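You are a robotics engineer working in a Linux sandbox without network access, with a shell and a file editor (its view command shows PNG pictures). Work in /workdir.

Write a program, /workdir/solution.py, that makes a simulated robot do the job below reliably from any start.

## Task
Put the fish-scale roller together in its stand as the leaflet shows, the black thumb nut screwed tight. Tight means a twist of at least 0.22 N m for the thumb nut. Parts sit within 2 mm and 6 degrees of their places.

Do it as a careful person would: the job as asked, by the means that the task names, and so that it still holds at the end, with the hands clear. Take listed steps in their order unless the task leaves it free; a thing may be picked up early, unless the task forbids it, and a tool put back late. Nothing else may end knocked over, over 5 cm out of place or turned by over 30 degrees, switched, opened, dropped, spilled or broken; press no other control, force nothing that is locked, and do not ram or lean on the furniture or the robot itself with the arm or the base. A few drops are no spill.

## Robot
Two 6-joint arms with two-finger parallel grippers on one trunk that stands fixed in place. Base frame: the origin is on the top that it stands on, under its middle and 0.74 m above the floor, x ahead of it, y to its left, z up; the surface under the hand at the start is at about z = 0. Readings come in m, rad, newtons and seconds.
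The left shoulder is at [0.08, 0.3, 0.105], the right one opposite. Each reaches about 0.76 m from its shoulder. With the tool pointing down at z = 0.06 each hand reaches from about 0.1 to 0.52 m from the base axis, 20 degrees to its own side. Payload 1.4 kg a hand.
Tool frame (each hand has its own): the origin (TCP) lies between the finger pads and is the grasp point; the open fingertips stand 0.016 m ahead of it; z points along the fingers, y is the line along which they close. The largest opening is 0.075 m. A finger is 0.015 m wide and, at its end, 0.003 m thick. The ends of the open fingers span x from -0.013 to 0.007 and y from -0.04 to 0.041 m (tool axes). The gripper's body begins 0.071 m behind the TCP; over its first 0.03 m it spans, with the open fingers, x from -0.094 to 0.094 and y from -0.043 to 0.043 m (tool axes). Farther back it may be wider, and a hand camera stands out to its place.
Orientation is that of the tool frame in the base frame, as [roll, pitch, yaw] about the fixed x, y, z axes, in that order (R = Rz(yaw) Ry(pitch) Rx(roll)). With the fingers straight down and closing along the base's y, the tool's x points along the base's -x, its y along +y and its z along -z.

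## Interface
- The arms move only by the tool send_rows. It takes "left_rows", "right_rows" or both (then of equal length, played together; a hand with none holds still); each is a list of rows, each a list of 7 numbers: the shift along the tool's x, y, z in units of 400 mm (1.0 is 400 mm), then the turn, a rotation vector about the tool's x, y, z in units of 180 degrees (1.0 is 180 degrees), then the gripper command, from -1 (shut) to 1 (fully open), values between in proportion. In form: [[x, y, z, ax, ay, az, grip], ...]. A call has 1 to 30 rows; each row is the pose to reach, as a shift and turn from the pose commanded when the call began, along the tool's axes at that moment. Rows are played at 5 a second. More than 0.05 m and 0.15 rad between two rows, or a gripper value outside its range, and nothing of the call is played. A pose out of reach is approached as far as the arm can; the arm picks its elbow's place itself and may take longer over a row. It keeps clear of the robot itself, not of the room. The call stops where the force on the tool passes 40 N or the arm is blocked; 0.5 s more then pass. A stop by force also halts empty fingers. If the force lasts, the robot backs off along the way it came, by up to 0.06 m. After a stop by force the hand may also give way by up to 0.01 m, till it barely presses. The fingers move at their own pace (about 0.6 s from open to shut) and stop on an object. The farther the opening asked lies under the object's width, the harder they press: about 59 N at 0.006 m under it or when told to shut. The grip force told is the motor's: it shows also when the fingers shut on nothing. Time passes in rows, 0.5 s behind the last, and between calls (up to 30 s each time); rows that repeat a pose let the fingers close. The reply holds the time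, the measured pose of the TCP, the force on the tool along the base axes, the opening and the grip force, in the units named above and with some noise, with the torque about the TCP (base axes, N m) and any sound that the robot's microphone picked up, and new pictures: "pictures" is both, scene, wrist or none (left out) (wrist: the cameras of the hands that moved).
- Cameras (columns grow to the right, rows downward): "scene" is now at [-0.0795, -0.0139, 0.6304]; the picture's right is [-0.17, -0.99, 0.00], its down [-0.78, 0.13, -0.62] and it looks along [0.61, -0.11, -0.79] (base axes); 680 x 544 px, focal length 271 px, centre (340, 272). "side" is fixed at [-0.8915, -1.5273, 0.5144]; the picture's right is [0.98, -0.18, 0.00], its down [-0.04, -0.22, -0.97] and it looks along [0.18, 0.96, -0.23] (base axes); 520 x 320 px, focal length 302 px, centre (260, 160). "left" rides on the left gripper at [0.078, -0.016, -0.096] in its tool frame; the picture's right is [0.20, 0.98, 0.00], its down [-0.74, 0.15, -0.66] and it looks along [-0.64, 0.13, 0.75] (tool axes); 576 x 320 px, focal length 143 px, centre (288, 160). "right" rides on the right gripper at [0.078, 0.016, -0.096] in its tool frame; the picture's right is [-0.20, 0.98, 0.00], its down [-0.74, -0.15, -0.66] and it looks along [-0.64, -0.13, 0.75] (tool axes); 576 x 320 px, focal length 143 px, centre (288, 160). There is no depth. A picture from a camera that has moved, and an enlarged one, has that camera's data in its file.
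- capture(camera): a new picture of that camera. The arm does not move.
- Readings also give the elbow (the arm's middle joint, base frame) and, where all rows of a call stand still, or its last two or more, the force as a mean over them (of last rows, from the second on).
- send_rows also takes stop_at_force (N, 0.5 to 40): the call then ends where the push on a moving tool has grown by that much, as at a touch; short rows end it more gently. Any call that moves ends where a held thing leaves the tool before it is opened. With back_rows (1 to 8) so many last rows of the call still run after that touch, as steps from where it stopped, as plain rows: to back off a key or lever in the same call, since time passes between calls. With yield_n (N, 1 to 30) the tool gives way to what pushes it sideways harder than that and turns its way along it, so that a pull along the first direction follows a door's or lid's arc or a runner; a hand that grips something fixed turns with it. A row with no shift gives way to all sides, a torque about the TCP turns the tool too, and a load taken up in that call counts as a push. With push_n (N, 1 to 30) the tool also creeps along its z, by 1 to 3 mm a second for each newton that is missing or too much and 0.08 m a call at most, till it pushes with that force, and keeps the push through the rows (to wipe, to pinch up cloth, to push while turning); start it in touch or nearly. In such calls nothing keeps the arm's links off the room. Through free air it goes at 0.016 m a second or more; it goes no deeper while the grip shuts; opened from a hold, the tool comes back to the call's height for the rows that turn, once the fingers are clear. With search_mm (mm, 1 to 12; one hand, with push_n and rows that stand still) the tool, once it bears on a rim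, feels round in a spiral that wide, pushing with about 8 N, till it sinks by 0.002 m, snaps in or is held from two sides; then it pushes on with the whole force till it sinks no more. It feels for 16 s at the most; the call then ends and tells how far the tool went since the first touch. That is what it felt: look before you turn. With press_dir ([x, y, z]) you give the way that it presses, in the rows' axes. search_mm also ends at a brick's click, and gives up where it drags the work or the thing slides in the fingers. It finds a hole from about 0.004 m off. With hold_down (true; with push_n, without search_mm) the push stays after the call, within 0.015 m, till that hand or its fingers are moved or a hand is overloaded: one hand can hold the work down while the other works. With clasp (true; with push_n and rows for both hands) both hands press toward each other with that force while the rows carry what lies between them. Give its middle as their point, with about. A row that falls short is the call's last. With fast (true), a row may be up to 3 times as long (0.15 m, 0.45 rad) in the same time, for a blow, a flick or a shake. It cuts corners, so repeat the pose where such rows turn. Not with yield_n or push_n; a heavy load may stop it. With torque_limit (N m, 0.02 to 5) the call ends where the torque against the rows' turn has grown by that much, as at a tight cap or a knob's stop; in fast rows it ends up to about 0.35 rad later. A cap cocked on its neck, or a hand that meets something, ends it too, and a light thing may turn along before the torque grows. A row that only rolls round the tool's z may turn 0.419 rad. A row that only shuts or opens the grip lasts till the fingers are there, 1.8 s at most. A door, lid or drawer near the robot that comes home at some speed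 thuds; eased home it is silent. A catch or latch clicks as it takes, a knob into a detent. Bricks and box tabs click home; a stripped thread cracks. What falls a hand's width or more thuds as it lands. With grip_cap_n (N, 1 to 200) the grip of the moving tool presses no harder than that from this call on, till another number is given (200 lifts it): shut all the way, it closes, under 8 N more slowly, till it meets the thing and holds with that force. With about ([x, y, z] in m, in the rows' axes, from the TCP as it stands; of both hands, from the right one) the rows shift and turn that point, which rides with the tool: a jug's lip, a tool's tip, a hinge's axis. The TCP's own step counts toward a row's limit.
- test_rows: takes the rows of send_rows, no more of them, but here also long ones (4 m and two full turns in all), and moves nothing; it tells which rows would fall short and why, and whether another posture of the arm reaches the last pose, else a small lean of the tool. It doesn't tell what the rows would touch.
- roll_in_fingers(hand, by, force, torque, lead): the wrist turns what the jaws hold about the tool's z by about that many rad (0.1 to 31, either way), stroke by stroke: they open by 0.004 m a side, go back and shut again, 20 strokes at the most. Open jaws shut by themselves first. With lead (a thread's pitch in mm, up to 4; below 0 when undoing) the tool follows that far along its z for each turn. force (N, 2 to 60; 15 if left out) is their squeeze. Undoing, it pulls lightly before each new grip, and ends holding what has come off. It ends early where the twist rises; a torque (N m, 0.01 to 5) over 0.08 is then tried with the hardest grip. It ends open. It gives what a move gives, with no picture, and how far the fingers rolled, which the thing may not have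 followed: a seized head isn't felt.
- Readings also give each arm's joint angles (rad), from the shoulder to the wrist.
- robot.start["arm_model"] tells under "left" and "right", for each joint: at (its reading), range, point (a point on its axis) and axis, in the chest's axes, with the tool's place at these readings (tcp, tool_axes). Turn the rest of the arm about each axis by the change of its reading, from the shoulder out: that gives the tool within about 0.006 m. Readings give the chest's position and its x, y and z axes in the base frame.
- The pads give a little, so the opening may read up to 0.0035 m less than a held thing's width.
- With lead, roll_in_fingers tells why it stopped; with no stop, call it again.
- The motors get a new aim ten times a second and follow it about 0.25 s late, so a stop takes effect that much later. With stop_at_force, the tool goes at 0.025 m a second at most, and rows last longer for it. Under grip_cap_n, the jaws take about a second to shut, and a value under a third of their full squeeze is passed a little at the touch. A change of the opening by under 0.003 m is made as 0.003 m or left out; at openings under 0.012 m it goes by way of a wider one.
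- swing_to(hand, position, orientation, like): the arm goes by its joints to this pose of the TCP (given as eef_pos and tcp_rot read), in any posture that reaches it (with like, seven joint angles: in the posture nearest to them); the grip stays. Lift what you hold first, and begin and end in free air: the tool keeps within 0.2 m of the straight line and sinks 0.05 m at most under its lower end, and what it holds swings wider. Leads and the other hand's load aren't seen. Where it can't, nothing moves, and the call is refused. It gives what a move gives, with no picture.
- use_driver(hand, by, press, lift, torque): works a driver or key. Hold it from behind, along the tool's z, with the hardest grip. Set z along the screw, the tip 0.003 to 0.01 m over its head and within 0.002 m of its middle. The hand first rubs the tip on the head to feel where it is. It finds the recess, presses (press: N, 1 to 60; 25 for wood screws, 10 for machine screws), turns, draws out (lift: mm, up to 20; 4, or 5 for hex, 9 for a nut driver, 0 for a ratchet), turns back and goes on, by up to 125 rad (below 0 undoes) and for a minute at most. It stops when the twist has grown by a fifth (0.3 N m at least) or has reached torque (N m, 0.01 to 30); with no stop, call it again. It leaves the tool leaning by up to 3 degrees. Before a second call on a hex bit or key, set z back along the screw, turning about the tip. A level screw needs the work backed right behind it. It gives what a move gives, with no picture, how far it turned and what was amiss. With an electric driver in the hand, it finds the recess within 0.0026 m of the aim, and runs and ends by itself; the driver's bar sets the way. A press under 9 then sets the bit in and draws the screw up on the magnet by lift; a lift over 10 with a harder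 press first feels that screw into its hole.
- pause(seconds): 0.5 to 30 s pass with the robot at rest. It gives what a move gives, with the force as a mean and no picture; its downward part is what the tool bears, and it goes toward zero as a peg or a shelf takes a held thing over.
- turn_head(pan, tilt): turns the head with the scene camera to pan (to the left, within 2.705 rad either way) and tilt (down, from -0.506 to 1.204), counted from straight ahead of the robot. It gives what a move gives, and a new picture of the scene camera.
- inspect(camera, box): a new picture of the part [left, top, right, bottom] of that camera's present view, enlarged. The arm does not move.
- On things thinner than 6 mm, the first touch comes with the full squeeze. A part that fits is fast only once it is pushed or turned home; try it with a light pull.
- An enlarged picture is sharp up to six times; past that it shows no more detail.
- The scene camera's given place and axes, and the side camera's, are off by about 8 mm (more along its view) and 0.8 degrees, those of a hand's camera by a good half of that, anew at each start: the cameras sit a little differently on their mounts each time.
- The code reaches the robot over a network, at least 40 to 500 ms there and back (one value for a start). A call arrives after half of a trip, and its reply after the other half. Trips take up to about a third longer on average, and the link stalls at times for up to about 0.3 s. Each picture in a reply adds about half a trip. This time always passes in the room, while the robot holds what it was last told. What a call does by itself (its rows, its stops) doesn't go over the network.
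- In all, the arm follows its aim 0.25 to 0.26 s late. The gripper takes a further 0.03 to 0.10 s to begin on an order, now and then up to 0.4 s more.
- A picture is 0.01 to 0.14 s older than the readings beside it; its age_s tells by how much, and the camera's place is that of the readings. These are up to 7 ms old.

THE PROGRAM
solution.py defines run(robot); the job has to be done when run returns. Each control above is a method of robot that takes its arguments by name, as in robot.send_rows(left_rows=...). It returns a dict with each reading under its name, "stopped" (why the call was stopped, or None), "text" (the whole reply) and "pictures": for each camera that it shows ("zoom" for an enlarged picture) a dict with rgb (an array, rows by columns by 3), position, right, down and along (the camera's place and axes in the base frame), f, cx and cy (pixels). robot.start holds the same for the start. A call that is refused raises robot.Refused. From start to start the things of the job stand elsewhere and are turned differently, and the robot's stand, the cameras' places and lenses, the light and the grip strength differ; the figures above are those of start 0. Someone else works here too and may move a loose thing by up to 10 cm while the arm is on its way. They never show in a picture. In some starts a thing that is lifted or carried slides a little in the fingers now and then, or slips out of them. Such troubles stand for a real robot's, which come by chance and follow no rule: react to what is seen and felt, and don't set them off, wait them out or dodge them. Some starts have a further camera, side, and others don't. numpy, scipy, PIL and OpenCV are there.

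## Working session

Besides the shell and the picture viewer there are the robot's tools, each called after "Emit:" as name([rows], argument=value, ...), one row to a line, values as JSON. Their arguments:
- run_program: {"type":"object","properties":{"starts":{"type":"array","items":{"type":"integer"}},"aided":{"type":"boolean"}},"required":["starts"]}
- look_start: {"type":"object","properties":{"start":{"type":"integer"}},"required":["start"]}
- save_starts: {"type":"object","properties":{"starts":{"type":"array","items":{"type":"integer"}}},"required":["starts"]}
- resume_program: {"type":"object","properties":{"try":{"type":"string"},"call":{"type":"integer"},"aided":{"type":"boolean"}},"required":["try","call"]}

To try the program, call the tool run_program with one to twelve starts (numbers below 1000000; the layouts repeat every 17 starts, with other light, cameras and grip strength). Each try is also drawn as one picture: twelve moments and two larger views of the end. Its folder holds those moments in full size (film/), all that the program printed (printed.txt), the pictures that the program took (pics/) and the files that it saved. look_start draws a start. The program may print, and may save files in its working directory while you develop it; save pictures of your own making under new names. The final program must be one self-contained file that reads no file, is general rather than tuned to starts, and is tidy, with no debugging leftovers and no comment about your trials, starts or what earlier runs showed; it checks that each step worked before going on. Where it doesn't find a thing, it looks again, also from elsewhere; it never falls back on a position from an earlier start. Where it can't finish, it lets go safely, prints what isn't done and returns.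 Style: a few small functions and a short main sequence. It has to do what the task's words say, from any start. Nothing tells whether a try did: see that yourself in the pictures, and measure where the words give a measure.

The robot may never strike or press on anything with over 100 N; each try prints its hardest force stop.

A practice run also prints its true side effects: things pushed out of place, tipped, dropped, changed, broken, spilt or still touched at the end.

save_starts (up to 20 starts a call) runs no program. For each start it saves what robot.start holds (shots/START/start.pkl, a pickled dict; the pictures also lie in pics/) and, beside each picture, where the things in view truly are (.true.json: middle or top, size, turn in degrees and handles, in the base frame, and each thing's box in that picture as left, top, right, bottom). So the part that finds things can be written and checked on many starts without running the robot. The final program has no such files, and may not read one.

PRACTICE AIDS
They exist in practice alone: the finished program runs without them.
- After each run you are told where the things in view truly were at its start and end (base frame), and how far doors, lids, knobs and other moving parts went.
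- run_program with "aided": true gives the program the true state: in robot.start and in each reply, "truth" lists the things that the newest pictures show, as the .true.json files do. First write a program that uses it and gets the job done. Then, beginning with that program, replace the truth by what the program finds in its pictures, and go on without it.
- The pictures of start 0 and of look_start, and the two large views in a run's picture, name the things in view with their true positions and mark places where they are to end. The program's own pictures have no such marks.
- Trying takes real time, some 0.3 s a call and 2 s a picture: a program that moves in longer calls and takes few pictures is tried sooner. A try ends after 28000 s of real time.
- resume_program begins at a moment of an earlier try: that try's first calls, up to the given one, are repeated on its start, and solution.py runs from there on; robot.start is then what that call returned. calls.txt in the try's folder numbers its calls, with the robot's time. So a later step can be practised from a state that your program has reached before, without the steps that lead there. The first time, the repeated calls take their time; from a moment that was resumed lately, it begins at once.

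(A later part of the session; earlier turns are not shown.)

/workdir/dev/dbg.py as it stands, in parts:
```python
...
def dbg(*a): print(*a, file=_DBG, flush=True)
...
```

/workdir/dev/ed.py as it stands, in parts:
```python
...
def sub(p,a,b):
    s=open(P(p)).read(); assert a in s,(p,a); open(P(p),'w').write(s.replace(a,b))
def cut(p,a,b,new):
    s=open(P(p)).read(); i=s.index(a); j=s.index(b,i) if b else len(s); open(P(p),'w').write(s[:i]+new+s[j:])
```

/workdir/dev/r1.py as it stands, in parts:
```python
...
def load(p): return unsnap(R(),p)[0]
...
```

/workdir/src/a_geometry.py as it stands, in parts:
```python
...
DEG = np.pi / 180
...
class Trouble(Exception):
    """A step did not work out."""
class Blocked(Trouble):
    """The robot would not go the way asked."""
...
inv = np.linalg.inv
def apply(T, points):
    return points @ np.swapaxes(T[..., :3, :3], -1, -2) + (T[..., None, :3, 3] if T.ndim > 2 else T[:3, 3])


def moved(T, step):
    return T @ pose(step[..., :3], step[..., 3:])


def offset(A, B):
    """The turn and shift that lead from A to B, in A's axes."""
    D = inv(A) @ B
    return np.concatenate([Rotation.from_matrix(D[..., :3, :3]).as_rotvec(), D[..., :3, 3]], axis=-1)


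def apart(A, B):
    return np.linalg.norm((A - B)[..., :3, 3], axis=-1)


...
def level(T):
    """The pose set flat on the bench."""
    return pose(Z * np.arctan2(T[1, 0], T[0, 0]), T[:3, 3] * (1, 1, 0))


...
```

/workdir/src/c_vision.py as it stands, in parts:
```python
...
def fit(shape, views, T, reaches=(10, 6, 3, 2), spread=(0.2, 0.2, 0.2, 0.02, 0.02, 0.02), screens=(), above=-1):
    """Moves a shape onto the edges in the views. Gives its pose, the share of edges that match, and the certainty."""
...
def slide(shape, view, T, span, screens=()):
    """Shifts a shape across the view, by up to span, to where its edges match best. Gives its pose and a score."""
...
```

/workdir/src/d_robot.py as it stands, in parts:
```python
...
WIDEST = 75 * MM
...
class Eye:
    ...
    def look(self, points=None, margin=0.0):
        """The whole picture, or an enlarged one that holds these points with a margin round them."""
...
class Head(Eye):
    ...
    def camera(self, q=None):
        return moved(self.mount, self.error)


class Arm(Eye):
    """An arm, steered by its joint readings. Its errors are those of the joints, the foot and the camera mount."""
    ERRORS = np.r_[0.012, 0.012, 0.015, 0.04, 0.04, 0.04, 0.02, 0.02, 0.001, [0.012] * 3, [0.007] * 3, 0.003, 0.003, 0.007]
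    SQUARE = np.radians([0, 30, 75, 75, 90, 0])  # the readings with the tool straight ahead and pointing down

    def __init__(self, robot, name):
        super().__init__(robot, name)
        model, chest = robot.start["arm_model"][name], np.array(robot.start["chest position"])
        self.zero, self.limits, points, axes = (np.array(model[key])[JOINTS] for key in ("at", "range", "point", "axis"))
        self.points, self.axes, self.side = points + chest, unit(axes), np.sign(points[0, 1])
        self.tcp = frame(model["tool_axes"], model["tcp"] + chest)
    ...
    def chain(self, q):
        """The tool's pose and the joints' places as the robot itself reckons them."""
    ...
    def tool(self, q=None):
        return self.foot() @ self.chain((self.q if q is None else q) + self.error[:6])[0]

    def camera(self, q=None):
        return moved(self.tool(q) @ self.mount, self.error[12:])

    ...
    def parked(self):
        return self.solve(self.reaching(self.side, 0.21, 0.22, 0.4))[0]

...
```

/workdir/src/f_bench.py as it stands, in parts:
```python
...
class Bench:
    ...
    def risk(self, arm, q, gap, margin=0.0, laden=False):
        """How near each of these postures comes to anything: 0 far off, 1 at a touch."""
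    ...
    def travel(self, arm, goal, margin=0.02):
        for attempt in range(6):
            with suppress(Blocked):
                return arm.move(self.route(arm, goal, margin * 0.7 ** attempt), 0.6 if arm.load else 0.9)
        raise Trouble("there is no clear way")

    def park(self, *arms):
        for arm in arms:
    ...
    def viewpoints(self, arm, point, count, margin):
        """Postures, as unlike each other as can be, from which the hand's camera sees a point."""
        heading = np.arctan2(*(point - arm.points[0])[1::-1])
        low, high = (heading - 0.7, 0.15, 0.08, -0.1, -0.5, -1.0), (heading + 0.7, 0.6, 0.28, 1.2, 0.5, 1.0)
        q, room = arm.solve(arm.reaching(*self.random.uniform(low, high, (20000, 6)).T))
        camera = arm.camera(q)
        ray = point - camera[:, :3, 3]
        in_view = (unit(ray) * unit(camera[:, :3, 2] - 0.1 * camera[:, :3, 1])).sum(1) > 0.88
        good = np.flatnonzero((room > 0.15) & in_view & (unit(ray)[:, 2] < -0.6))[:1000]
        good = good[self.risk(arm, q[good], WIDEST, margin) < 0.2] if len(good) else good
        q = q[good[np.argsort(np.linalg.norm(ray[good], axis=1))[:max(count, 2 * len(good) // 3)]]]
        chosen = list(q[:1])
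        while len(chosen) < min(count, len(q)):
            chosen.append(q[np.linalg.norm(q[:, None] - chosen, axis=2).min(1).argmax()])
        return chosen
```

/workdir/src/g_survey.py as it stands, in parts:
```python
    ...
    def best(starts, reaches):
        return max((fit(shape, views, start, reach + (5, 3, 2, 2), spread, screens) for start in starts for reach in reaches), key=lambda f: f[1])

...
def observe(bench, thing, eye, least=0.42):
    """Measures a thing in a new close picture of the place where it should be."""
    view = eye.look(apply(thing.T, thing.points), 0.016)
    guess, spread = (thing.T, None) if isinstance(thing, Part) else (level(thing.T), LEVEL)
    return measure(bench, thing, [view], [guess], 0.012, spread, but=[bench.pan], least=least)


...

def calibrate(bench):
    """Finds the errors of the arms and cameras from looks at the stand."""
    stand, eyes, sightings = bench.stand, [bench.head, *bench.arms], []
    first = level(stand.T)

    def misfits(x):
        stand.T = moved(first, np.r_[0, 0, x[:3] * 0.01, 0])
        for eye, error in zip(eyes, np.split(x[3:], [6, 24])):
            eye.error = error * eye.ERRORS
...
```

```bash
cd /workdir; grep -n "Blocked" src/*.py; cat dev/r1.py dev/r4.py; cd dev; python3 -c "
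from r1 import *
import glob
f=sorted(glob.glob('/workdir/runs/034_start58/state*.pkl'))
print([x.split('/')[-1] for x in f])
b=load('034_start58/'+f[0].split('/')[-1])
a=b.arms[1]
print(b.arms[0].chain(b.arms[0].parked())[1], b.arms[0].parked()/DEG)
for q in ([87,27,61,67,121,-29],[94,25,66,67,123,-8],[83,28,59,63,109,-23],[88,23,71,58,111,-38],[86,26,54,71,103,-23],[95,34,64,73,119,6]):
    q=np.radians(q); print(a.tool(q)[:3,3], a.chain(q)[1][3:5].ravel(), b.risk(a,q[None],WIDEST,0.04))
"
```

```text
src/a_geometry.py:26:class Blocked(Trouble):
src/d_robot.py:151:                raise Blocked("the arm cannot go that way")
src/d_robot.py:170:            raise Blocked("that is out of reach")
src/f_bench.py:94:        raise Blocked("there is no clear way")
src/f_bench.py:98:            with suppress(Blocked):
src/j_screw.py:19:    with suppress(Blocked):
from lib import *
import lib; exec(open("dbg.py").read(),vars(lib)); lib.dbg=print; lib.load_src(*"defghijk"); from lib import *
class R:
    start=None
    def capture(s,camera): return {"pictures":{"scene":{"f":271}}}
def load(p): return unsnap(R(),p)[0]
if __name__=='__main__':
  for p,i in (('031_start22/state613.pkl',3),('031_start26/state503.pkl',2)):
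    b=load(p); part=b.parts[i]; arm,grip,op,rest=plan(b,part); arm.gap=op
    goal=arm.solve(lifted(part.T@grip,HOVER))[0]
    print(part.T[:3,3],arm.aim/DEG,goal/DEG)
    q=np.linspace(arm.aim,goal,14); print(b.risk(arm,q,op,0),b.risk(arm,q,op,.02),arm.solve(arm.tool(q))[1],abs(arm.solve(arm.tool(q))[0]-q).max(1)*100,sep='\n')
from r1 import *
for p in ('033_start41/state10.pkl','033_start53/state10.pkl','033_start35/state*'):
  b=load(sorted(glob.glob('../runs/'+p),key=len)[0][8:]); point=apply(b.stand.T,Z*.045)
  for arm in b.arms:
    q=np.array(b.viewpoints(arm,point,14,.04))[:8]; T=arm.tool(q); print(p,arm.name,len(q),np.ptp(q,axis=0),(np.linalg.norm(arm.camera(q)[:,:3,3]-point,axis=1)*100).round(),(180-tilt(T)/DEG).round(),(T[:,2,3]*100).round())
['state1041.pkl', 'state1106.pkl', 'state1183.pkl', 'state196.pkl', 'state301.pkl', 'state412.pkl', 'state504.pkl', 'state628.pkl', 'state715.pkl', 'state790.pkl', 'state869.pkl', 'state9.pkl', 'state95.pkl', 'state966.pkl']
[[0.06 0.3  0.06]
 [0.07 0.32 0.1 ]
 [0.02 0.23 0.35]
 [0.13 0.43 0.46]
 [0.17 0.49 0.41]
 [0.16 0.47 0.36]] [-60.61 -21.48  98.82  76.43  90.14  -3.03]
[0.17 0.15 0.2 ] [0.08 0.08 0.41 0.08 0.15 0.36] [1.17]
[0.1  0.15 0.19] [0.03 0.08 0.4  0.03 0.14 0.35] [0.02]
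[0.17 0.18 0.2 ] [0.11 0.08 0.41 0.12 0.15 0.37] [10.48]
[0.14 0.17 0.18] [0.07 0.07 0.39 0.08 0.14 0.34] [0.1]
[0.12 0.17 0.22] [0.09 0.07 0.44 0.09 0.14 0.4 ] [10.1]
[0.08 0.14 0.12] [0.02 0.12 0.35 0.02 0.17 0.28] [0.85]
```

```bash
cd /workdir; cat src/h_plan.py src/i_handling.py src/j_screw.py
```

```text
# ---------------------------------------------------------------- choosing grips

PAD = np.array([0, 0, 0.008])  # where the fingers hold a thing, in the tool's frame
LEANS = np.r_[-150:-50:10, -50:50:5, 50:141:10] * DEG
YAWS = np.arange(36) * 10 * DEG
HOVER = 0.05
SOCKET_RIM, SHAFT_TIP = 45 * MM, 176 * MM


def grips(part):
    """Every way to hold a part, as the tool's pose in its frame, by band, lean and yaw."""
    return shift(np.outer(part.bands[:, 1], Z))[:, None, None] @ spin(Z, YAWS) @ spin(Y, -LEANS)[:, None] @ POINTING_DOWN @ shift(-PAD)


def lifted(tools, rise):
    """Tool poses raised as straight up as the fingers can go without sweeping what is between them."""
    across = tools[..., :3, 1]
    return shift(unit(Z - across * across[..., 2:] + 1e-9) * rise) @ tools


def entry(part):
    """The height of the rim or tip over which a part goes to its seat."""
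    return SOCKET_RIM if part.seat < SOCKET_RIM else SHAFT_TIP


def awkwardness(bench, arm, tools, gaps, rises):
    """How cramped the arm is at these tool poses (by band first), raised by each of the rises; infinite if they are impossible."""
    cost = np.where(abs(tools[..., 2, 1]) < 0.7, 0, np.inf)
    for rise in rises:
        q, room = arm.solve(lifted(tools, rise))
        cost += np.where(room > 0.05, np.exp(-room.clip(0) / 0.06), np.inf)
        for band, gap in enumerate(gaps):
            possible = np.isfinite(cost[band])
            if possible.any():
                risk = bench.risk(arm, q[band][possible], min(gap, WIDEST))
                cost[band][possible] += np.where(risk < 4, risk + 5 * (risk - 1).clip(0), np.inf)
    return cost


def pick_costs(bench, arm, part):
    """The cost of each grip on the part where it lies, and how wide the fingers best open for it."""
    rooms = np.array([0.024, 0.012])
    costs = np.array([awkwardness(bench, arm, part.T @ grips(part), part.bands[:, 0] + room, (0, HOVER)) for room in rooms])
    return costs.min(0) + 0.3 * np.arange(len(part.bands))[:, None, None], part.bands[:, :1, None] + rooms[costs.argmin(0)]


def drop_costs(bench, arm, part, tools, widths):
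    """The cost of letting go at these tool poses, and how far above them that is best done."""
    drops = np.array({0: [1.5, 5, 9, 16, 26], 4: [1.5], 8: [-2]}[part.turns]) * MM
    costs = np.array([awkwardness(bench, arm, tools, widths + 0.006, [drop]) + (drop / 0.02) ** 2 for drop in drops])
    return costs.min(0), drops[costs.argmin(0)]


def seat_costs(bench, arm, part):
    """The cost of each grip for bringing the part to its seat, turned there as suits best."""
    tools = bench.seat(part) @ grips(part)
    cost = drop_costs(bench, arm, part, tools, part.bands[:, 0])[0]
    cost += awkwardness(bench, arm, tools, part.bands[:, 0] + 0.02, [entry(part) - part.seat + 0.02])
    cost += np.where(LEANS > -0.2, (15 if part is bench.parts[-1] else 0.5) * (LEANS - 0.3) ** 2, np.inf)[:, None]
    folds = 4 if part.turns == 4 else len(YAWS)
    return np.tile(cost.reshape(*cost.shape[:2], folds, -1).min(2), folds)


def resting_places(bench, part, count=20):
    """Some poses, free of other things and in the head's sight, in which the part may be laid down for a while."""
    solids = [(solid, T) for solid, T in bench.solids(part) if solid is not bench.pan.bulk[0]] + [(solid, np.eye(4)) for solid in BODY]
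    eye, found = bench.head.camera()[:3, 3], []
    for x, y, way in bench.random.uniform((0.15, -0.33, -np.pi), (0.48, 0.48, np.pi), (1500, 3)):
        lean = bench.random.choice({0: [0, 0, 0, 25], 4: [99], 8: [0, 0, 0, 25, 110]}[part.turns]) * DEG
        T = shift([x, y, 0]) @ spin(Z, way / 2 if part.turns == 4 else way) @ spin(Y, lean) @ shift(-Z * part.height / 2)
        T[2, 3] += bench.floor(T, 0.01) - apply(T, part.points)[:, 2].min()
        axis = apply(T, np.outer(np.linspace(0, part.height, 9), Z))
        if all(solid.distance(apply(inv(P), axis)).min() > part.width / 2 + 0.018
               and not solid.hides(apply(inv(P), eye), apply(inv(P), axis), -0.02).any() for solid, P in solids):
            found.append(T)
        if len(found) == count:
            break
    return found


def plan(bench, part):
    """How the part best gets nearer to its seat: the arm, grip and opening, and where to lay it down for a new grip, if at all."""
    upside_down = part.turns == 0 and part.T[:3, 2] @ (0.4, 0, 1) < 0
    here = part.T @ pose(X * np.pi, Z * part.height) if upside_down else part.T
    part.T = None
    seats = np.array([seat_costs(bench, arm, part) for arm in bench.arms])

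    def picks_at(T):
        part.T = T
        return np.swapaxes([pick_costs(bench, arm, part) for arm in bench.arms], 0, 1)

    picks, openings = picks_at(here)
    options = [(picks + seats, None)]
    for rest in resting_places(bench, part) if options[0][0].min() > 2.5 else []:
        there = picks_at(rest)[0]
        onward = min((there + seats).min(), 20 + 5 * tilt(rest))
        options.append((picks + there.min(3, keepdims=True) + onward + 1, rest))
    cost, rest = min(options, key=lambda option: option[0].min())
    best, part.T = np.unravel_index(cost.argmin(), cost.shape), here
    dbg("plan", part.name, f"{bench.arms[best[0]].name} {cost.min():.2f} pick {picks[best]:.2f} band {best[1]} lean {LEANS[best[2]] / DEG:.0f} open {openings[best]:.3f} tilt {tilt(here) / DEG:.0f}", "" if rest is None else (rest[:3, 3] * 1000).round())  #DBG
    if np.isinf(cost.min()):
        raise Trouble(f"no hand can take the {part.name} where it lies")
    return bench.arms[best[0]], grips(part)[best[1:]], openings[best], rest


# ---------------------------------------------------------------- picking and placing

def squared_up(T, seat, turns=0):
    """The seat's pose, turned about its axis as near to T as the part's shape allows."""
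    D = inv(seat) @ T
    yaw = np.arctan2(D[1, 0] - D[0, 1], D[0, 0] + D[1, 1])
    return seat @ spin(Z, np.round(yaw / (np.pi / 2)) * np.pi / 2 if turns == 4 else yaw)


def check_hold(bench, arm):
    """Measures how the part sits in the fingers, where it may have turned or slid. Gives the picture."""
    part, pads = arm.load, arm.tool() @ shift(PAD)
    slides = np.r_[0, apply(inv(arm.hold), PAD)[2] - np.arange(0.03, part.height, 0.012)]
    for turns, slides, least in (([0], [0], 0.68), ([0, -15, 15, -30, 30, -50, 50], slides, 0.45)) if arm.holding() else ():
        guesses = [pads @ spin(Y, turn * DEG) @ shift(-PAD) @ arm.hold @ shift(Z * by) for turn in turns for by in slides]
        view = arm.look(apply(np.array(guesses), np.r_[part.points, [Z * -0.018]]).reshape(-1, 3), 0.005)
        T = measure(bench, part, [view], guesses, 0.005 + 0.001 * len(turns), least=least)
        if T is not None:
            arm.hold = inv(arm.tool()) @ T
            return view
    raise Trouble(f"the {part.name} is not seen in the fingers")


def spot(bench, arm, part):
    """Measures a part with the hand's camera, and looks round for it if it is not in its place."""
    T = observe(bench, part, arm)
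    if T is None:
        part.missed.append(apply(part.T, part.middle))
        T = search(bench, part, arm)
    part.T = T
    if T is None:
        raise Trouble(f"the {part.name} is not where it was")


def reach_for(bench, arm, part, grip, opening):
    """Puts the open fingers round the part. Tells whether it lay near enough to where the grip was planned."""
    planned = part.T
    arm.grip(opening)
    bench.travel(arm, arm.solve(lifted(planned @ grip, HOVER))[0])
    for rise in (0.025, 0, 0, 0):
        spot(bench, arm, part)
        tool = squared_up(planned, part.T) @ grip
        if apart(tool, planned @ grip) > 0.02 or tilt(inv(planned) @ part.T) > 12 * DEG:
            return False
        if apart(tool, arm.tool()) < 1.5 * MM:
            break
        arm.ease(lifted(tool, rise), free=rise > 0)
    return True


def lift(bench, arm):
    """Raises the hand clear of the bench, or of the shaft if it is there, as far as the arm reaches."""
    rise, at = HOVER, apply(inv(bench.stand.T) @ arm.tool(), PAD)
    if np.linalg.norm(at[:2]) < 0.025:
        rise = max(0.02 - (apply(arm.held(), arm.load.points)[:, 2].min() - entry(arm.load) if arm.load else at[2] - SHAFT_TIP - 0.01), 0)
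    rises = np.linspace(rise, 0, 9)[:, None]
    tools = shift(Z * rises) @ arm.tool() if arm.load else lifted(arm.tool(), rises)
    arm.ease(tools[np.argmax(arm.solve(tools)[1] > 0.03)], 6 * MM, free=True)


def pick(bench, part):
    """Takes the part up. Gives the arm, and where it is to be laid down for a new grip, if at all."""
    for _ in range(4):
        arm, grip, opening, rest = plan(bench, part)
        bench.park(*set(bench.arms) - {arm})
        if reach_for(bench, arm, part, grip, opening):
            arm.grip(0)
            dbg("  gripped", arm.gap, arm.force, arm.reply[arm.name + "_grasp_force"])  #DBG
            part.missed.append(apply(part.T, part.middle))
            arm.load, arm.hold, part.T = part, inv(arm.tool()) @ part.T, None
            lift(bench, arm)
            check_hold(bench, arm)
            part.missed.clear()
            return arm, rest
    raise Trouble(f"the {part.name} does not keep still")


def let_go(bench, arm):
    arm.load.T, arm.load = arm.held(), None
    arm.grip(arm.gap + 0.02)
    lift(bench, arm)


def best_turn(bench, arm, places, rise):
    """The best tool pose for setting the held part down at one of these places from this far above, or None."""
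    tools = (places.reshape(-1, 4, 4) @ inv(arm.hold))[None]
    cost = drop_costs(bench, arm, arm.load, tools, np.array([arm.gap]))[0] + awkwardness(bench, arm, tools, [arm.gap + 0.02], [rise])
    cost = cost[0] + 0.1 * np.square(arm.solve(tools[0])[0] - arm.SQUARE)[:, 4:].sum(1)
    return tools[0, cost.argmin()] if np.isfinite(cost.min()) else None


def drop_height(bench, arm, tool):
    return drop_costs(bench, arm, arm.load, tool[None, None], np.array([arm.gap]))[1].item()


def put_down(bench, arm, rest=None):
    """Lays the held part down: in the place planned for it, else in any that is free."""
    for places in ([] if rest is None else [rest], resting_places(bench, arm.load, 150)):
        tool = best_turn(bench, arm, np.array(places)[:, None] @ spin(Z, YAWS), HOVER) if places else None
        if tool is not None:
            bench.travel(arm, arm.solve(shift(Z * HOVER) @ tool)[0])
            arm.ease(shift(Z * 0.025) @ tool, free=True)
            arm.ease(shift(Z * drop_height(bench, arm, tool)) @ tool, 2.5 * MM)
            return let_go(bench, arm)
    raise Trouble(f"there is no place to lay the {arm.load.name} down")


def find_seat(bench, arm, part, close):
    """Measures where the part has to go: by the stand for the handle, else by the roller as far as it is built."""
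    built, stand = bench.built, bench.stand
    if built:
        shape = Shape([Solid(solid.points + Z * p.seat) for p in built for solid in p.shape.solids], [p.shape.creases[0] + Z * p.seat for p in built])
        views = [arm.look(apply(stand.T, np.outer((0.082, 0.157), Z)), 0.03), close]
        T = measure(bench, stand, views, [stand.T], 0.008, (0.02, 0.02, 0.02, 0.003, 0.003, 0.003), shape, built)
        if T is not None:
            T = fit(Shape(shape.solids[2:]), views, T, (5, 3, 2), [0.01, 0.01] + [1e-4] * 4, bench.screens(arm, stand, *built), above=max(0.13, part.seat + MM))[0]
    else:
        views = [arm.look(apply(stand.T, stand.points[-4:]), 0.01), arm.look(apply(stand.T, Z * SOCKET_RIM), 0.03)]
        T = measure(bench, stand, views, [stand.T], 0.015)
    if T is None:
        raise Trouble("the roller is not where it was")
    bench.set_roller(T)
    return bench.seat(part)


def line_up(bench, arm):
    """Centres the held part over its seat, a little above the entry. Gives the seat's pose."""
    part = arm.load
    for _ in range(5):
        seat = find_seat(bench, arm, part, check_hold(bench, arm))
        T = arm.held()
        seat = squared_up(T, seat, part.turns)
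        over = seat @ shift(Z * (entry(part) - part.seat + 0.01))
        miss = offset(over, T)
        dbg("  line up", miss * U, arm.force)  #DBG
        if np.linalg.norm(miss[3:5]) < 1.5 * MM and abs(miss[5]) < 3 * MM and np.linalg.norm(miss[:3]) < 2 * DEG:
            break
        arm.ease(over @ inv(arm.hold), free=True)
    return seat


def wriggle(arm, goal):
    """Rubs the held part round, and twists a square one to and fro, while the soft arm presses it toward the goal."""
    phase, pushed_off = np.linspace(0, np.pi, 60)[:, None], offset(goal, arm.held())[3:] * (1, 1, 0)
    twist = Z * 12 * DEG * (arm.load.turns == 4) * np.sin(7 * phase)
    rub = 6.5 * MM * (X * np.cos(10 * phase) + Y * np.sin(10 * phase)) - pushed_off / 2
    for piece in np.split(goal @ pose(twist * np.sin(phase), rub * np.sin(phase)), 6):
        if offset(goal, arm.held())[5] > 3 * MM:
            arm.trace(piece @ inv(arm.hold), np.r_[[1.2] * 10, 0][:, None])
            dbg("   wriggle", (offset(goal, arm.held()) * U).round(1), arm.force, arm.torque)  #DBG
    arm.ease(goal @ inv(arm.hold))


def lower(bench, arm, seat):
    """Lowers the held part along the seat's axis, stage by stage. Tells whether it went in."""
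    part, top, drop = arm.load, entry(arm.load) - arm.load.seat, drop_height(bench, arm, seat @ inv(arm.hold))
    stages = [(rise, 7 * MM) for rise in (top - 0.009, top - 0.022) if rise > drop + 0.004]
    for rise, slack in stages + [(drop, (10 if part.turns == 4 else 4.2) * MM)]:
        goal = seat @ shift(Z * rise)
        arm.ease(goal @ inv(arm.hold), 2.5 * MM)
        dbg("  lower", round(rise, 4), (offset(goal, arm.held()) * U).round(1), arm.force)  #DBG
        if offset(goal, arm.held())[5] > 4 * MM:
            wriggle(arm, goal)
        if offset(goal, arm.held())[5] > slack:
            return False
    T = measure(bench, part, [arm.look(apply(goal, part.points), 0.01)], [arm.held()], 0.006)
    return T is not None and apart(T, arm.held()) < 0.008 and tilt(inv(seat) @ T) < 8 * DEG


def insert(bench, arm):
    """Puts the held part into the socket or onto the shaft, and lets go."""
    part = bench.offered = arm.load
    for _ in range(3):
        seat = line_up(bench, arm)
        if part.turns == 4:
            arm.grip(0, 14)  # so that the socket can turn it square
        if lower(bench, arm, seat):
            if part is bench.parts[-1]:
                start_thread(arm)
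            let_go(bench, arm)
            part.T = None
            return check_seat(bench, arm)
        arm.grip(0)
        lift(bench, arm)
    raise Trouble(f"the {part.name} does not go in")


# ---------------------------------------------------------------- screwing the nut down

PITCH, THREAD_END = 1.25 * MM, 164 * MM
TIGHT = 0.35  # N m over the wrist's own friction; the job asks for 0.22
STROKE = np.arange(60, -61, -4) * DEG


def sweep(arm, tools):
    """Turns the tool through these poses. Gives the twist that the wrist then feels against a clockwise turn."""
    arm.trace(tools, np.outer([1] * len(tools) + [0], (1, 1, 1, 1, 1, 0)))
    return arm.torque[2]


def start_thread(arm):
    """Gives the nut a first turn with the grip that it came in."""
    nut = arm.held()
    tools = nut @ spin(Z, STROKE[STROKE <= 0]) @ inv(nut) @ arm.tool(arm.aim - arm.sag)
    arm.grip(0, 12)
    with suppress(Blocked):
        sweep(arm, tools[:1 + np.cumprod(arm.solve(tools[1:])[1] > 0.04).sum()])


def plan_strokes(bench, nut):
    """The arm that has room for the longest and most upright stroke, and the tool's poses along it, counted from the nut."""
    options, pads = [], shift(np.outer(0.011 + PITCH * STROKE / (2 * np.pi), Z))
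    for arm in bench.arms:
        heading = np.arctan2(*(nut.T[:3, 3] - arm.points[0])[1::-1])
        for lean in np.arange(8, 62, 3) * DEG:
            tools = pads @ spin(Z, heading + STROKE) @ spin(Y, -lean) @ POINTING_DOWN @ shift(-PAD)
            q, room = arm.solve(shift(nut.T[:3, 3]) @ tools)
            free = (room > 0.06) & (bench.risk(arm, q, 0.046) < 1.5)
            for span in np.split(np.arange(len(q)), np.flatnonzero(np.diff(free)) + 1):
                if free[span].sum() > 4:
                    options.append((len(span) - 30 * lean, arm, tools[span]))
    if not options:
        raise Trouble("no hand can turn the thumb nut")
    o = max(options, key=lambda option: option[0]); dbg("strokes", o[1].name, round((len(o[2]) - o[0]) / 30 / DEG), len(o[2]))  #DBG
    return max(options, key=lambda option: option[0])[1:]


def stroke(arm, tools, idle):
    """Turns the nut through one stroke, in short steps and a firm grip once it bites. Tells whether it is tight."""
    twist, done, squeeze = 0, 1, 0
    while done < len(tools) and twist < TIGHT:
        step, force = (5, 18) if twist < 0.1 else (1, 45)
        if force != squeeze:
            arm.grip(0, force)
        twist, done, squeeze = sweep(arm, tools[done:done + step]) - idle, min(done + step, len(tools)), force
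        if twist > 0.08:
            twist = np.mean([arm.feel() for _ in range(3)]) - idle
        dbg("   twist", done, round(twist, 2), ((arm.aim - arm.q) * 1000).round(), arm.force, *re.findall("crack", arm.reply["text"]))  #DBG
    if twist >= TIGHT:  # a little way back, which only frees the handle in its socket
        nut = shift(apply(tools[done - 1], PAD))
        sweep(arm, nut @ spin(Z, np.radians([2, 4, 6, 7])) @ inv(nut) @ tools[done - 1])
    arm.grip(0.046)
    return twist >= TIGHT


def reach_nut(bench, arm, nut, tool):
    """Puts the open fingers round the nut on its stud, as nearly in this pose as a clear way in allows."""
    planned, ways_in = nut.T, grips(nut)[0].reshape(-1, 4, 4)
    unlike = np.linalg.norm(offset(tool, planned @ ways_in), axis=1)
    if not reach_for(bench, arm, nut, ways_in[np.argmin(pick_costs(bench, arm, nut)[0][0].ravel() + 3 * unlike)], 0.052):
        raise Trouble("the thumb nut is not on the stud")
    bench.set_roller(shift((nut.T - planned)[:3, 3]) @ bench.stand.T)


def screw_down(bench, nut):
    """Runs the nut down the stud till it is tight, and sees after each stroke that it has followed."""
    arm, tools = plan_strokes(bench, nut)
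    middle = len(tools) // 2

    def on_nut(T):
        return shift(nut.T[:3, 3]) @ T

    reach_nut(bench, arm, nut, on_nut(tools[middle]))
    way_out = shift(-nut.T[:3, 3]) @ arm.tool()
    arm.ease(on_nut(tools[middle]), free=True)
    sweep(arm, on_nut(tools[middle::-1]))
    idle = np.mean([sweep(arm, piece) for piece in np.array_split(on_nut(tools), 5)])
    first_seat, heights, tight = nut.seat, [], False
    while not tight:
        sweep(arm, on_nut(tools[::-1]))
        spot(bench, arm, nut)
        heights.append(nut.T[2, 3])
        sunk, due = heights[0] - heights[-1], (len(heights) - 1) * np.ptp(tools[:, 2, 3])
        dbg("  stroke", len(heights), round(idle, 2), nut.T[:3, 3] * 1000, round(tilt(nut.T) / DEG, 1))  #DBG
        if tilt(nut.T) > 10 * DEG or apart(nut.T, bench.seat(nut)) > 0.025 or due - sunk > 3.5 * MM:
            raise Trouble("the thumb nut does not run down its thread")
        nut.seat = max(first_seat - sunk, THREAD_END)
        tight = stroke(arm, on_nut(tools), idle)
    if nut.seat > THREAD_END + 4 * MM:
        raise Trouble("the thumb nut sticks above the disc")
    bench.tight = True
    arm.ease(on_nut(way_out))
    lift(bench, arm)
```

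```bash
cd /workdir/dev; cat > e_.py <<'EOF'
from ed import *
cut('g','def calibrate(bench):',None,'''def sighting(bench, eye):
    """The stand's pose as a camera sees it, however far off, and the weights that its errors deserve; or None."""
    stand = bench.stand
    view, screens = eye.look(apply(stand.T, stand.points), 0.02), bench.screens(eye, stand)
    starts = [slide(stand.shape, view, moved(stand.T, np.r_[0, 0, turn, 0, 0, rise]), 0.05, screens)[0]
              for turn in (-0.06, 0, 0.06) for rise in (-0.015, 0, 0.015)]
    T, match, certainty = max((fit(stand.shape, [view], T, (20, 14, 10, 6, 3, 2, 2), screens=screens) for T in starts), key=lambda f: f[1])
    dbg("sight", eye.name, round(match, 2), offset(stand.T, T) * U)  #DBG
    doubt = inv(certainty) + np.diag(np.square([0.002] * 3 + [0.0006] * 3))
    return (eye, eye.q, inv(view.T) @ T, inv(np.linalg.cholesky(doubt))) if match > 0.93 else None


def reconcile(bench, sightings):
    """Sets the errors of the arms and cameras, and the stand's pose, to suit the sightings best. Tells whether these agree."""
    eyes, first = [bench.head, *bench.arms], level(bench.stand.T)

    def misfits(x):
        bench.stand.T = moved(first, np.r_[0, 0, x[:3] * 0.01, 0])
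        for eye, error in zip(eyes, np.split(x[3:], [6, 24])):
            eye.error = error * eye.ERRORS
        return np.concatenate([x[3:]] + [weight @ offset(eye.camera(q) @ seen, bench.stand.T) for eye, q, seen, weight in sightings])

    x = np.zeros(45)
    for loss in ("linear", "soft_l1"):
        x = least_squares(misfits, x, loss=loss, f_scale=2, x_scale=10, max_nfev=5).x
    dbg("   misfit", len(sightings), round(abs(misfits(x)).max(), 1), round(np.square(misfits(x)).sum()))  #DBG
    return abs(misfits(x)).max() < 9


def calibrate(bench):
    """Finds the errors of the arms and cameras from looks at the stand."""
    stand, head, sightings = bench.stand, bench.head, []
    from_head = inv(head.camera()) @ stand.T

    def sight(eye):
        new = sighting(bench, eye)
        if new and reconcile(bench, [*sightings, new]):
            sightings.append(new)
            return True
        reconcile(bench, sightings)
        check_still()
        return False

    def check_still():
        bench.park(*bench.arms)
        T = observe(bench, stand, head)
        if T is None or apart(head.camera() @ from_head, T) > 0.006:
            raise Trouble("the stand has moved")

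    sight(head)
    for arm in bench.arms:
        seen = 0
        for q in bench.viewpoints(arm, apply(stand.T, Z * 0.045), 14, 0.04):
            if seen < 8:
                with suppress(Blocked):
                    bench.travel(arm, q, 0.05)
                    seen += sight(arm)
        check_still()
        if seen < 3:
            raise Trouble(f"the {arm.name} hand's camera does not see the stand well")
    dbg("calibrated", 0, f"{len(sightings)}", stand.T[:3, 3] * 1000, *["\\n" + str(e.error * 1000) for e in (head, *bench.arms)])  #DBG
''')
sub('f','''        raise Trouble("there is no clear way")

    def park''','''        raise Blocked("there is no clear way")

    def park''')
sub('f','(room > 0.15) & in_view','(room > 0.15) & (q[:, 0] < 1.3) & in_view')
sub('d','0.015, 0.04, 0.04, 0.04,','0.015, 0.05, 0.05, 0.05,')
EOF
python3 e_.py; cat ed.py mk.sh sum.py; tail -5 ../src/g_survey.py; sed -i 's/033_start35\/state\*/034_start58\/state9.pkl/' r4.py; python3 r4.py
```

```text
import glob
def P(p): return glob.glob('/workdir/src/'+p+'_*.py')[0]
def sub(p,a,b):
    s=open(P(p)).read(); assert a in s,(p,a); open(P(p),'w').write(s.replace(a,b))
def cut(p,a,b,new):
    s=open(P(p)).read(); i=s.index(a); j=s.index(b,i) if b else len(s); open(P(p),'w').write(s[:i]+new+s[j:])
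#!/bin/bash
# usage: mk.sh [experiment.py]  -> debug build of solution.py
cd /workdir; cat src/a_*.py dev/dbg.py src/[b-z]_*.py ${1:+dev/$1} > solution.py; python3 -m py_compile solution.py && wc -l solution.py
import sys,glob,re
for d in sorted(glob.glob(f'/workdir/runs/{sys.argv[1]}*'),key=lambda d:int(d.split('start')[1])):
    s=int(d.split('start')[1]); out=f'{s}({s%17})'; L=open(d+'/dbg.txt').read().split('\n'); n=0; tw=[]; z=[]
    for l in L:
        w=l.split()
        if l.startswith('calibrated'): out+=f' cal{float(w[1]):.0f}/{w[2]}'
        if l.startswith('look round'): out+=f' |{w[3]}'
        if l.startswith('plan'): m=re.search(r'(left|right) (\S+) pick \S+ band (\d) lean (\S+).*tilt \S+ (.?)',l); out+=f' {m[1][0].upper()}{m[4]}:{m[2][:-1]}'+('>' if m[5] else '')
        if l.startswith('TROUBLE'): out+=' !'+l[8:60]+'!'
        if l.startswith('REFUSED'): out+=' ref'
        if l.startswith('strokes'): out+=' '+' '.join(w[1:])[:40]
        if l.startswith('  stroke'): n+=1; z.append(float(l.split(']')[0].split()[-1])); idle=w[2]
        if l.startswith('   twist'): tw.append(w[2])
    if n: out+=f' n{n} z{z[0]:.1f}-{z[-1]:.1f} idle{idle} tw{tw[-1]}'
    print(out.replace('|0 |0','|0'))
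                    seen += sight(arm)
        check_still()
        if seen < 3:
            raise Trouble(f"the {arm.name} hand's camera does not see the stand well")
    dbg("calibrated", 0, f"{len(sightings)}", stand.T[:3, 3] * 1000, *["\n" + str(e.error * 1000) for e in (head, *bench.arms)])  #DBG
033_start41/state10.pkl left 8 [1.51 0.89 0.49 0.37 1.45 2.15] [17. 19. 21. 21. 21. 21. 18. 18.] [23. 44. 46.  3. 37. 30. 19. 23.] [12. 13. 15. 14. 15. 13. 11. 11.]
033_start41/state10.pkl right 8 [0.37 0.74 0.86 0.8  0.68 1.29] [27. 37. 39. 37. 40. 35. 34. 37.] [36. 36. 50. 61. 30. 42. 50. 24.] [16. 23. 25. 25. 22. 25. 21. 16.]
033_start53/state10.pkl left 8 [1.67 0.74 0.46 0.48 1.31 2.29] [15. 18. 19. 20. 17. 19. 19. 21.] [33. 34. 22. 23. 27. 19. 43. 46.] [12. 14. 13. 13.  9. 12. 14. 15.]
033_start53/state10.pkl right 8 [0.34 0.82 1.32 1.08 0.85 1.73] [17. 28. 26. 34. 31. 34. 24. 20.] [33. 57. 40. 36. 45. 31. 26. 38.] [12. 18. 19. 24. 18. 20. 15. 14.]
034_start58/state9.pkl left 8 [1.53 0.55 0.34 0.38 0.98 2.09] [14. 17. 21. 18. 19. 18. 18. 17.] [28. 25. 34. 21. 37. 12. 29. 35.] [13. 14. 16. 11. 17. 14. 15. 14.]
034_start58/state9.pkl right 8 [0.37 0.41 0.71 0.81 0.59 0.47] [29. 36. 45. 34. 32. 35. 45. 40.] [40. 61. 37. 53. 46. 42. 44. 39.] [20. 25. 24. 26. 21. 25. 26. 24.]
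```

```bash
cd /workdir; grep -v "^search\|^  *ease\|^  measure pan\|^sight" runs/034_start58/dbg.txt | awk '/^calibrated/{p=1} p' | cut -c1-160 | head -60
```

```text
calibrated 124.64406280463766 17/3.0 [224.95 312.15   0.  ] 
[-11.22   9.75  -6.84   1.47   0.1    7.95] 
[-11.53  -7.01  -0.11  64.2  -27.86 -11.81  -2.16  -0.7    0.07  16.34   1.73  -5.16  -4.22   2.57   2.64   0.19  -1.61  -0.7 ] 
[  -3.74    6.22    1.94 -100.14   -7.78  -20.87  -17.24   -7.7    -0.03  -22.97    2.03    2.3     3.42    1.98    1.52   -0.51    4.61    2.88]
  measure stand scene 1.00 0.97 [-0.1 -0.1 -0.   0.1  0.  -0.1] #8 t414
look round 196.1 0 [225. 312.  -0.] [612. 193.   0.] [332. -90.  -2.] [ 476. -166.   30.]
  measure stand scene 1.00 0.97 [-0.1 -0.1 -0.   0.  -0.  -0.2] #10 t512
  measure leaflet scene 0.69 1.00 [-0.5 -0.5  0.8  0.8 -2.4  6.4] #11 t514
  measure handle scene 0.91 0.99 [-0.4 -0.6  1.3  7.8 -3.4  9.9] #13 t516
look round 196.1 0 [225. 312.  -0.] [610. 192.   6.] [332. -91.  -2.] [ 476. -166.   30.] [ 354. -135.   16.] [288. -30.  17.] [ 271. -139.    8.] [132. -82.   
plan handle right 6.96 pick 0.44 band 0 lean 120 open 0.056 tilt 99 [306. 199.  31.]
  measure handle right 0.88 0.99 [  0.2  -0.5   0.3  -1.7  -1.5 -12.5] #14 t544
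  measure handle right 0.96 1.00 [ 0.  -0.5  0.  -0.  -0.5  3.2] #15 t549
  measure handle right 0.96 0.99 [ 0.   0.3  0.   0.5 -0.6  1. ] #16 t553
  measure handle right 0.95 1.00 [ 0.  -0.   0.1 -0.2  0.4 -0.8] #17 t556
  gripped 0.0307 [-0.8 -1.3  0.8] 35.7
  measure handle right 0.95 1.00 [ 0.1 -0.  -0.1  0.1 -0.1  0.2] #18 t565
  measure stand scene 1.00 0.97 [-0.1 -0.1  0.  -0.   0.  -0.1] #19 t590
  measure leaflet scene 0.68 1.00 [-0.5 -0.5  0.  -0.1 -0.   6.4] #20 t591
  measure handle scene 0.74 1.00 [ 2.4 -0.3  3.   4.3 12.8 -8.3] #22 t594
  measure lower stitch disc scene 0.92 0.99 [-0.2 -0.4 -0.   2.1 -0.8 -2.8] #23 t631
  measure narrow spacer scene 0.75 0.99 [-0.8 -1.2 -0.  -0.4  0.7  1.5] #24 t632
  measure scale drum scene 0.78 0.99 [ 1.8 -2.1 -0.   0.3  0.2  0.2] #25 t633
  measure wide spacer scene 0.72 0.99 [-0.1 -0.  -0.   0.7  0.6  2.9] #26 t634
  measure upper stitch disc scene 0.90 0.99 [ 0.1 -0.4  0.  -0.1  0.2 -0.2] #27 t635
  measure thumb nut scene 0.88 0.99 [ 0.4  0.3  2.8 -3.6  0.4  2.6] #28 t636
look round 301.3 0 [225. 312.  -0.] [610. 192.   6.] [331. -89.   1.] [317. 225.  13.] [ 354. -135.   16.] [288. -30.  17.] [ 271. -139.    8.] [132. -82.   4.]
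plan handle right 1.76 pick 0.41 band 1 lean 80 open 0.034 tilt 80 
  measure handle right 0.95 0.99 [-4.7  7.9 -5.1  1.5 -0.9 -0.9] #29 t642
  measure handle right 0.95 0.99 [-0.  -0.   0.5 -0.8 -0.8  1. ] #30 t647
  measure handle right 0.93 0.99 [ 0.3 -0.4 -4.3  1.6  1.   1.6] #31 t650
  measure handle right 0.93 0.99 [-0.3  0.1  1.3 -1.1 -0.9 -1.5] #32 t653
  gripped 0.009 [-1.3 -0.4 -0.7] 38.7
  measure handle right 0.94 0.83 [-0.1 -0.3 -0.4  0.5  0.2  0.7] #33 t665
  measure handle right 0.95 0.83 [ 0.2 -0.3  0.7 -0.2 -0.1 -0.2] #34 t674
  measure stand right 1.00 0.52 [ 0.4  0.1  0.3 -0.1 -0.6 -0.3] #35 t675 #36 t675
  line up [ 0.35  1.52 -0.62 -6.68 -1.81  3.59] [-3.6 -6.6 -3.3]
  measure handle right 0.97 0.84 [-0.1  0.2  0.3 -0.2 -0.1 -0.1] #37 t680
  measure stand right 1.00 0.62 [ 0.4 -0.1  1.3  0.1 -2.6  0.1] #38 t681 #39 t681
  line up [-0.23  1.18 -1.03 -2.63  3.78 -4.55] [-2.4 -2.8 -1.4]
  measure handle right 0.96 0.83 [-0.  -0.  -0.5  0.2  0.2  0.1] #40 t686
  measure stand right 1.00 0.58 [ 1.2  0.3  3.4 -0.1 -1.3 -0.3] #41 t688 #42 t688
  line up [-1.07  0.07 -3.73 -1.47  3.33 -3.15] [-1.8 -1.8 -1.8]
  measure handle right 0.97 0.84 [-0.1  0.1  0.1 -0.1 -0.1 -0. ] #43 t693
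  measure stand right 1.00 0.54 [ 1.3 -0.1  2.9  0.1 -3.8  0.1] #44 t694 #45 t694
  line up [-1.37  0.27 -2.81 -0.91  3.66 -1.77] [-1.5 -1.3 -0.6]
  measure handle right 0.95 0.84 [ 0.  -0.1 -0.1  0.1 -0.   0. ] #46 t700
  measure stand right 0.00 0.00 [-0.  0.  0.  0.  0. -0.] #47 t701 #48 t701
TROUBLE the roller is not where it was
  measure handle right 0.96 0.84 [-0.   0.1 -0.1 -0.1  0.  -0. ] #49 t710
  measure stand scene 1.00 0.97 [-0.1 -0.1 -7.8  0.7  8.3 -0.1] #50 t725
  measure leaflet scene 0.68 1.00 [-0.6 -0.5 -0.   0.   0.   6.4] #51 t726
  measure lower stitch disc scene 0.92 0.99 [-0.3 -0.5 -0.   2.5 -0.9 -3.2] #53 t728
  measure narrow spacer scene 0.74 0.99 [-0.9 -2.4  0.  -0.2  0.4  1. ] #54 t729
  measure scale drum scene 0.78 0.99 [ 1.8 -2.1 -0.   0.3  0.2  0.2] #55 t730
  measure wide spacer scene 0.74 0.99 [-0.1 -0.  -0.   0.5  0.5  2.3] #56 t731
  measure upper stitch disc scene 0.90 0.99 [ 0.5 -0.   0.  -1.3  2.2 -3.2] #57 t732
  measure thumb nut scene 0.86 0.99 [ 0.2  0.2  0.8 -1.8  0.3  1.3] #58 t733
look round 412.1 0 [225. 312.  -0.] [610. 192.   6.] [330. -89.   1.] None [ 354. -135.   16.] [288. -30.  17.] [ 271. -139.    8.] [132. -82.   4.] [354. -30. 
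  measure handle right 0.95 0.84 [ 0.2 -0.3 -0.3  0.3  0.2  0.1] #59 t747
```

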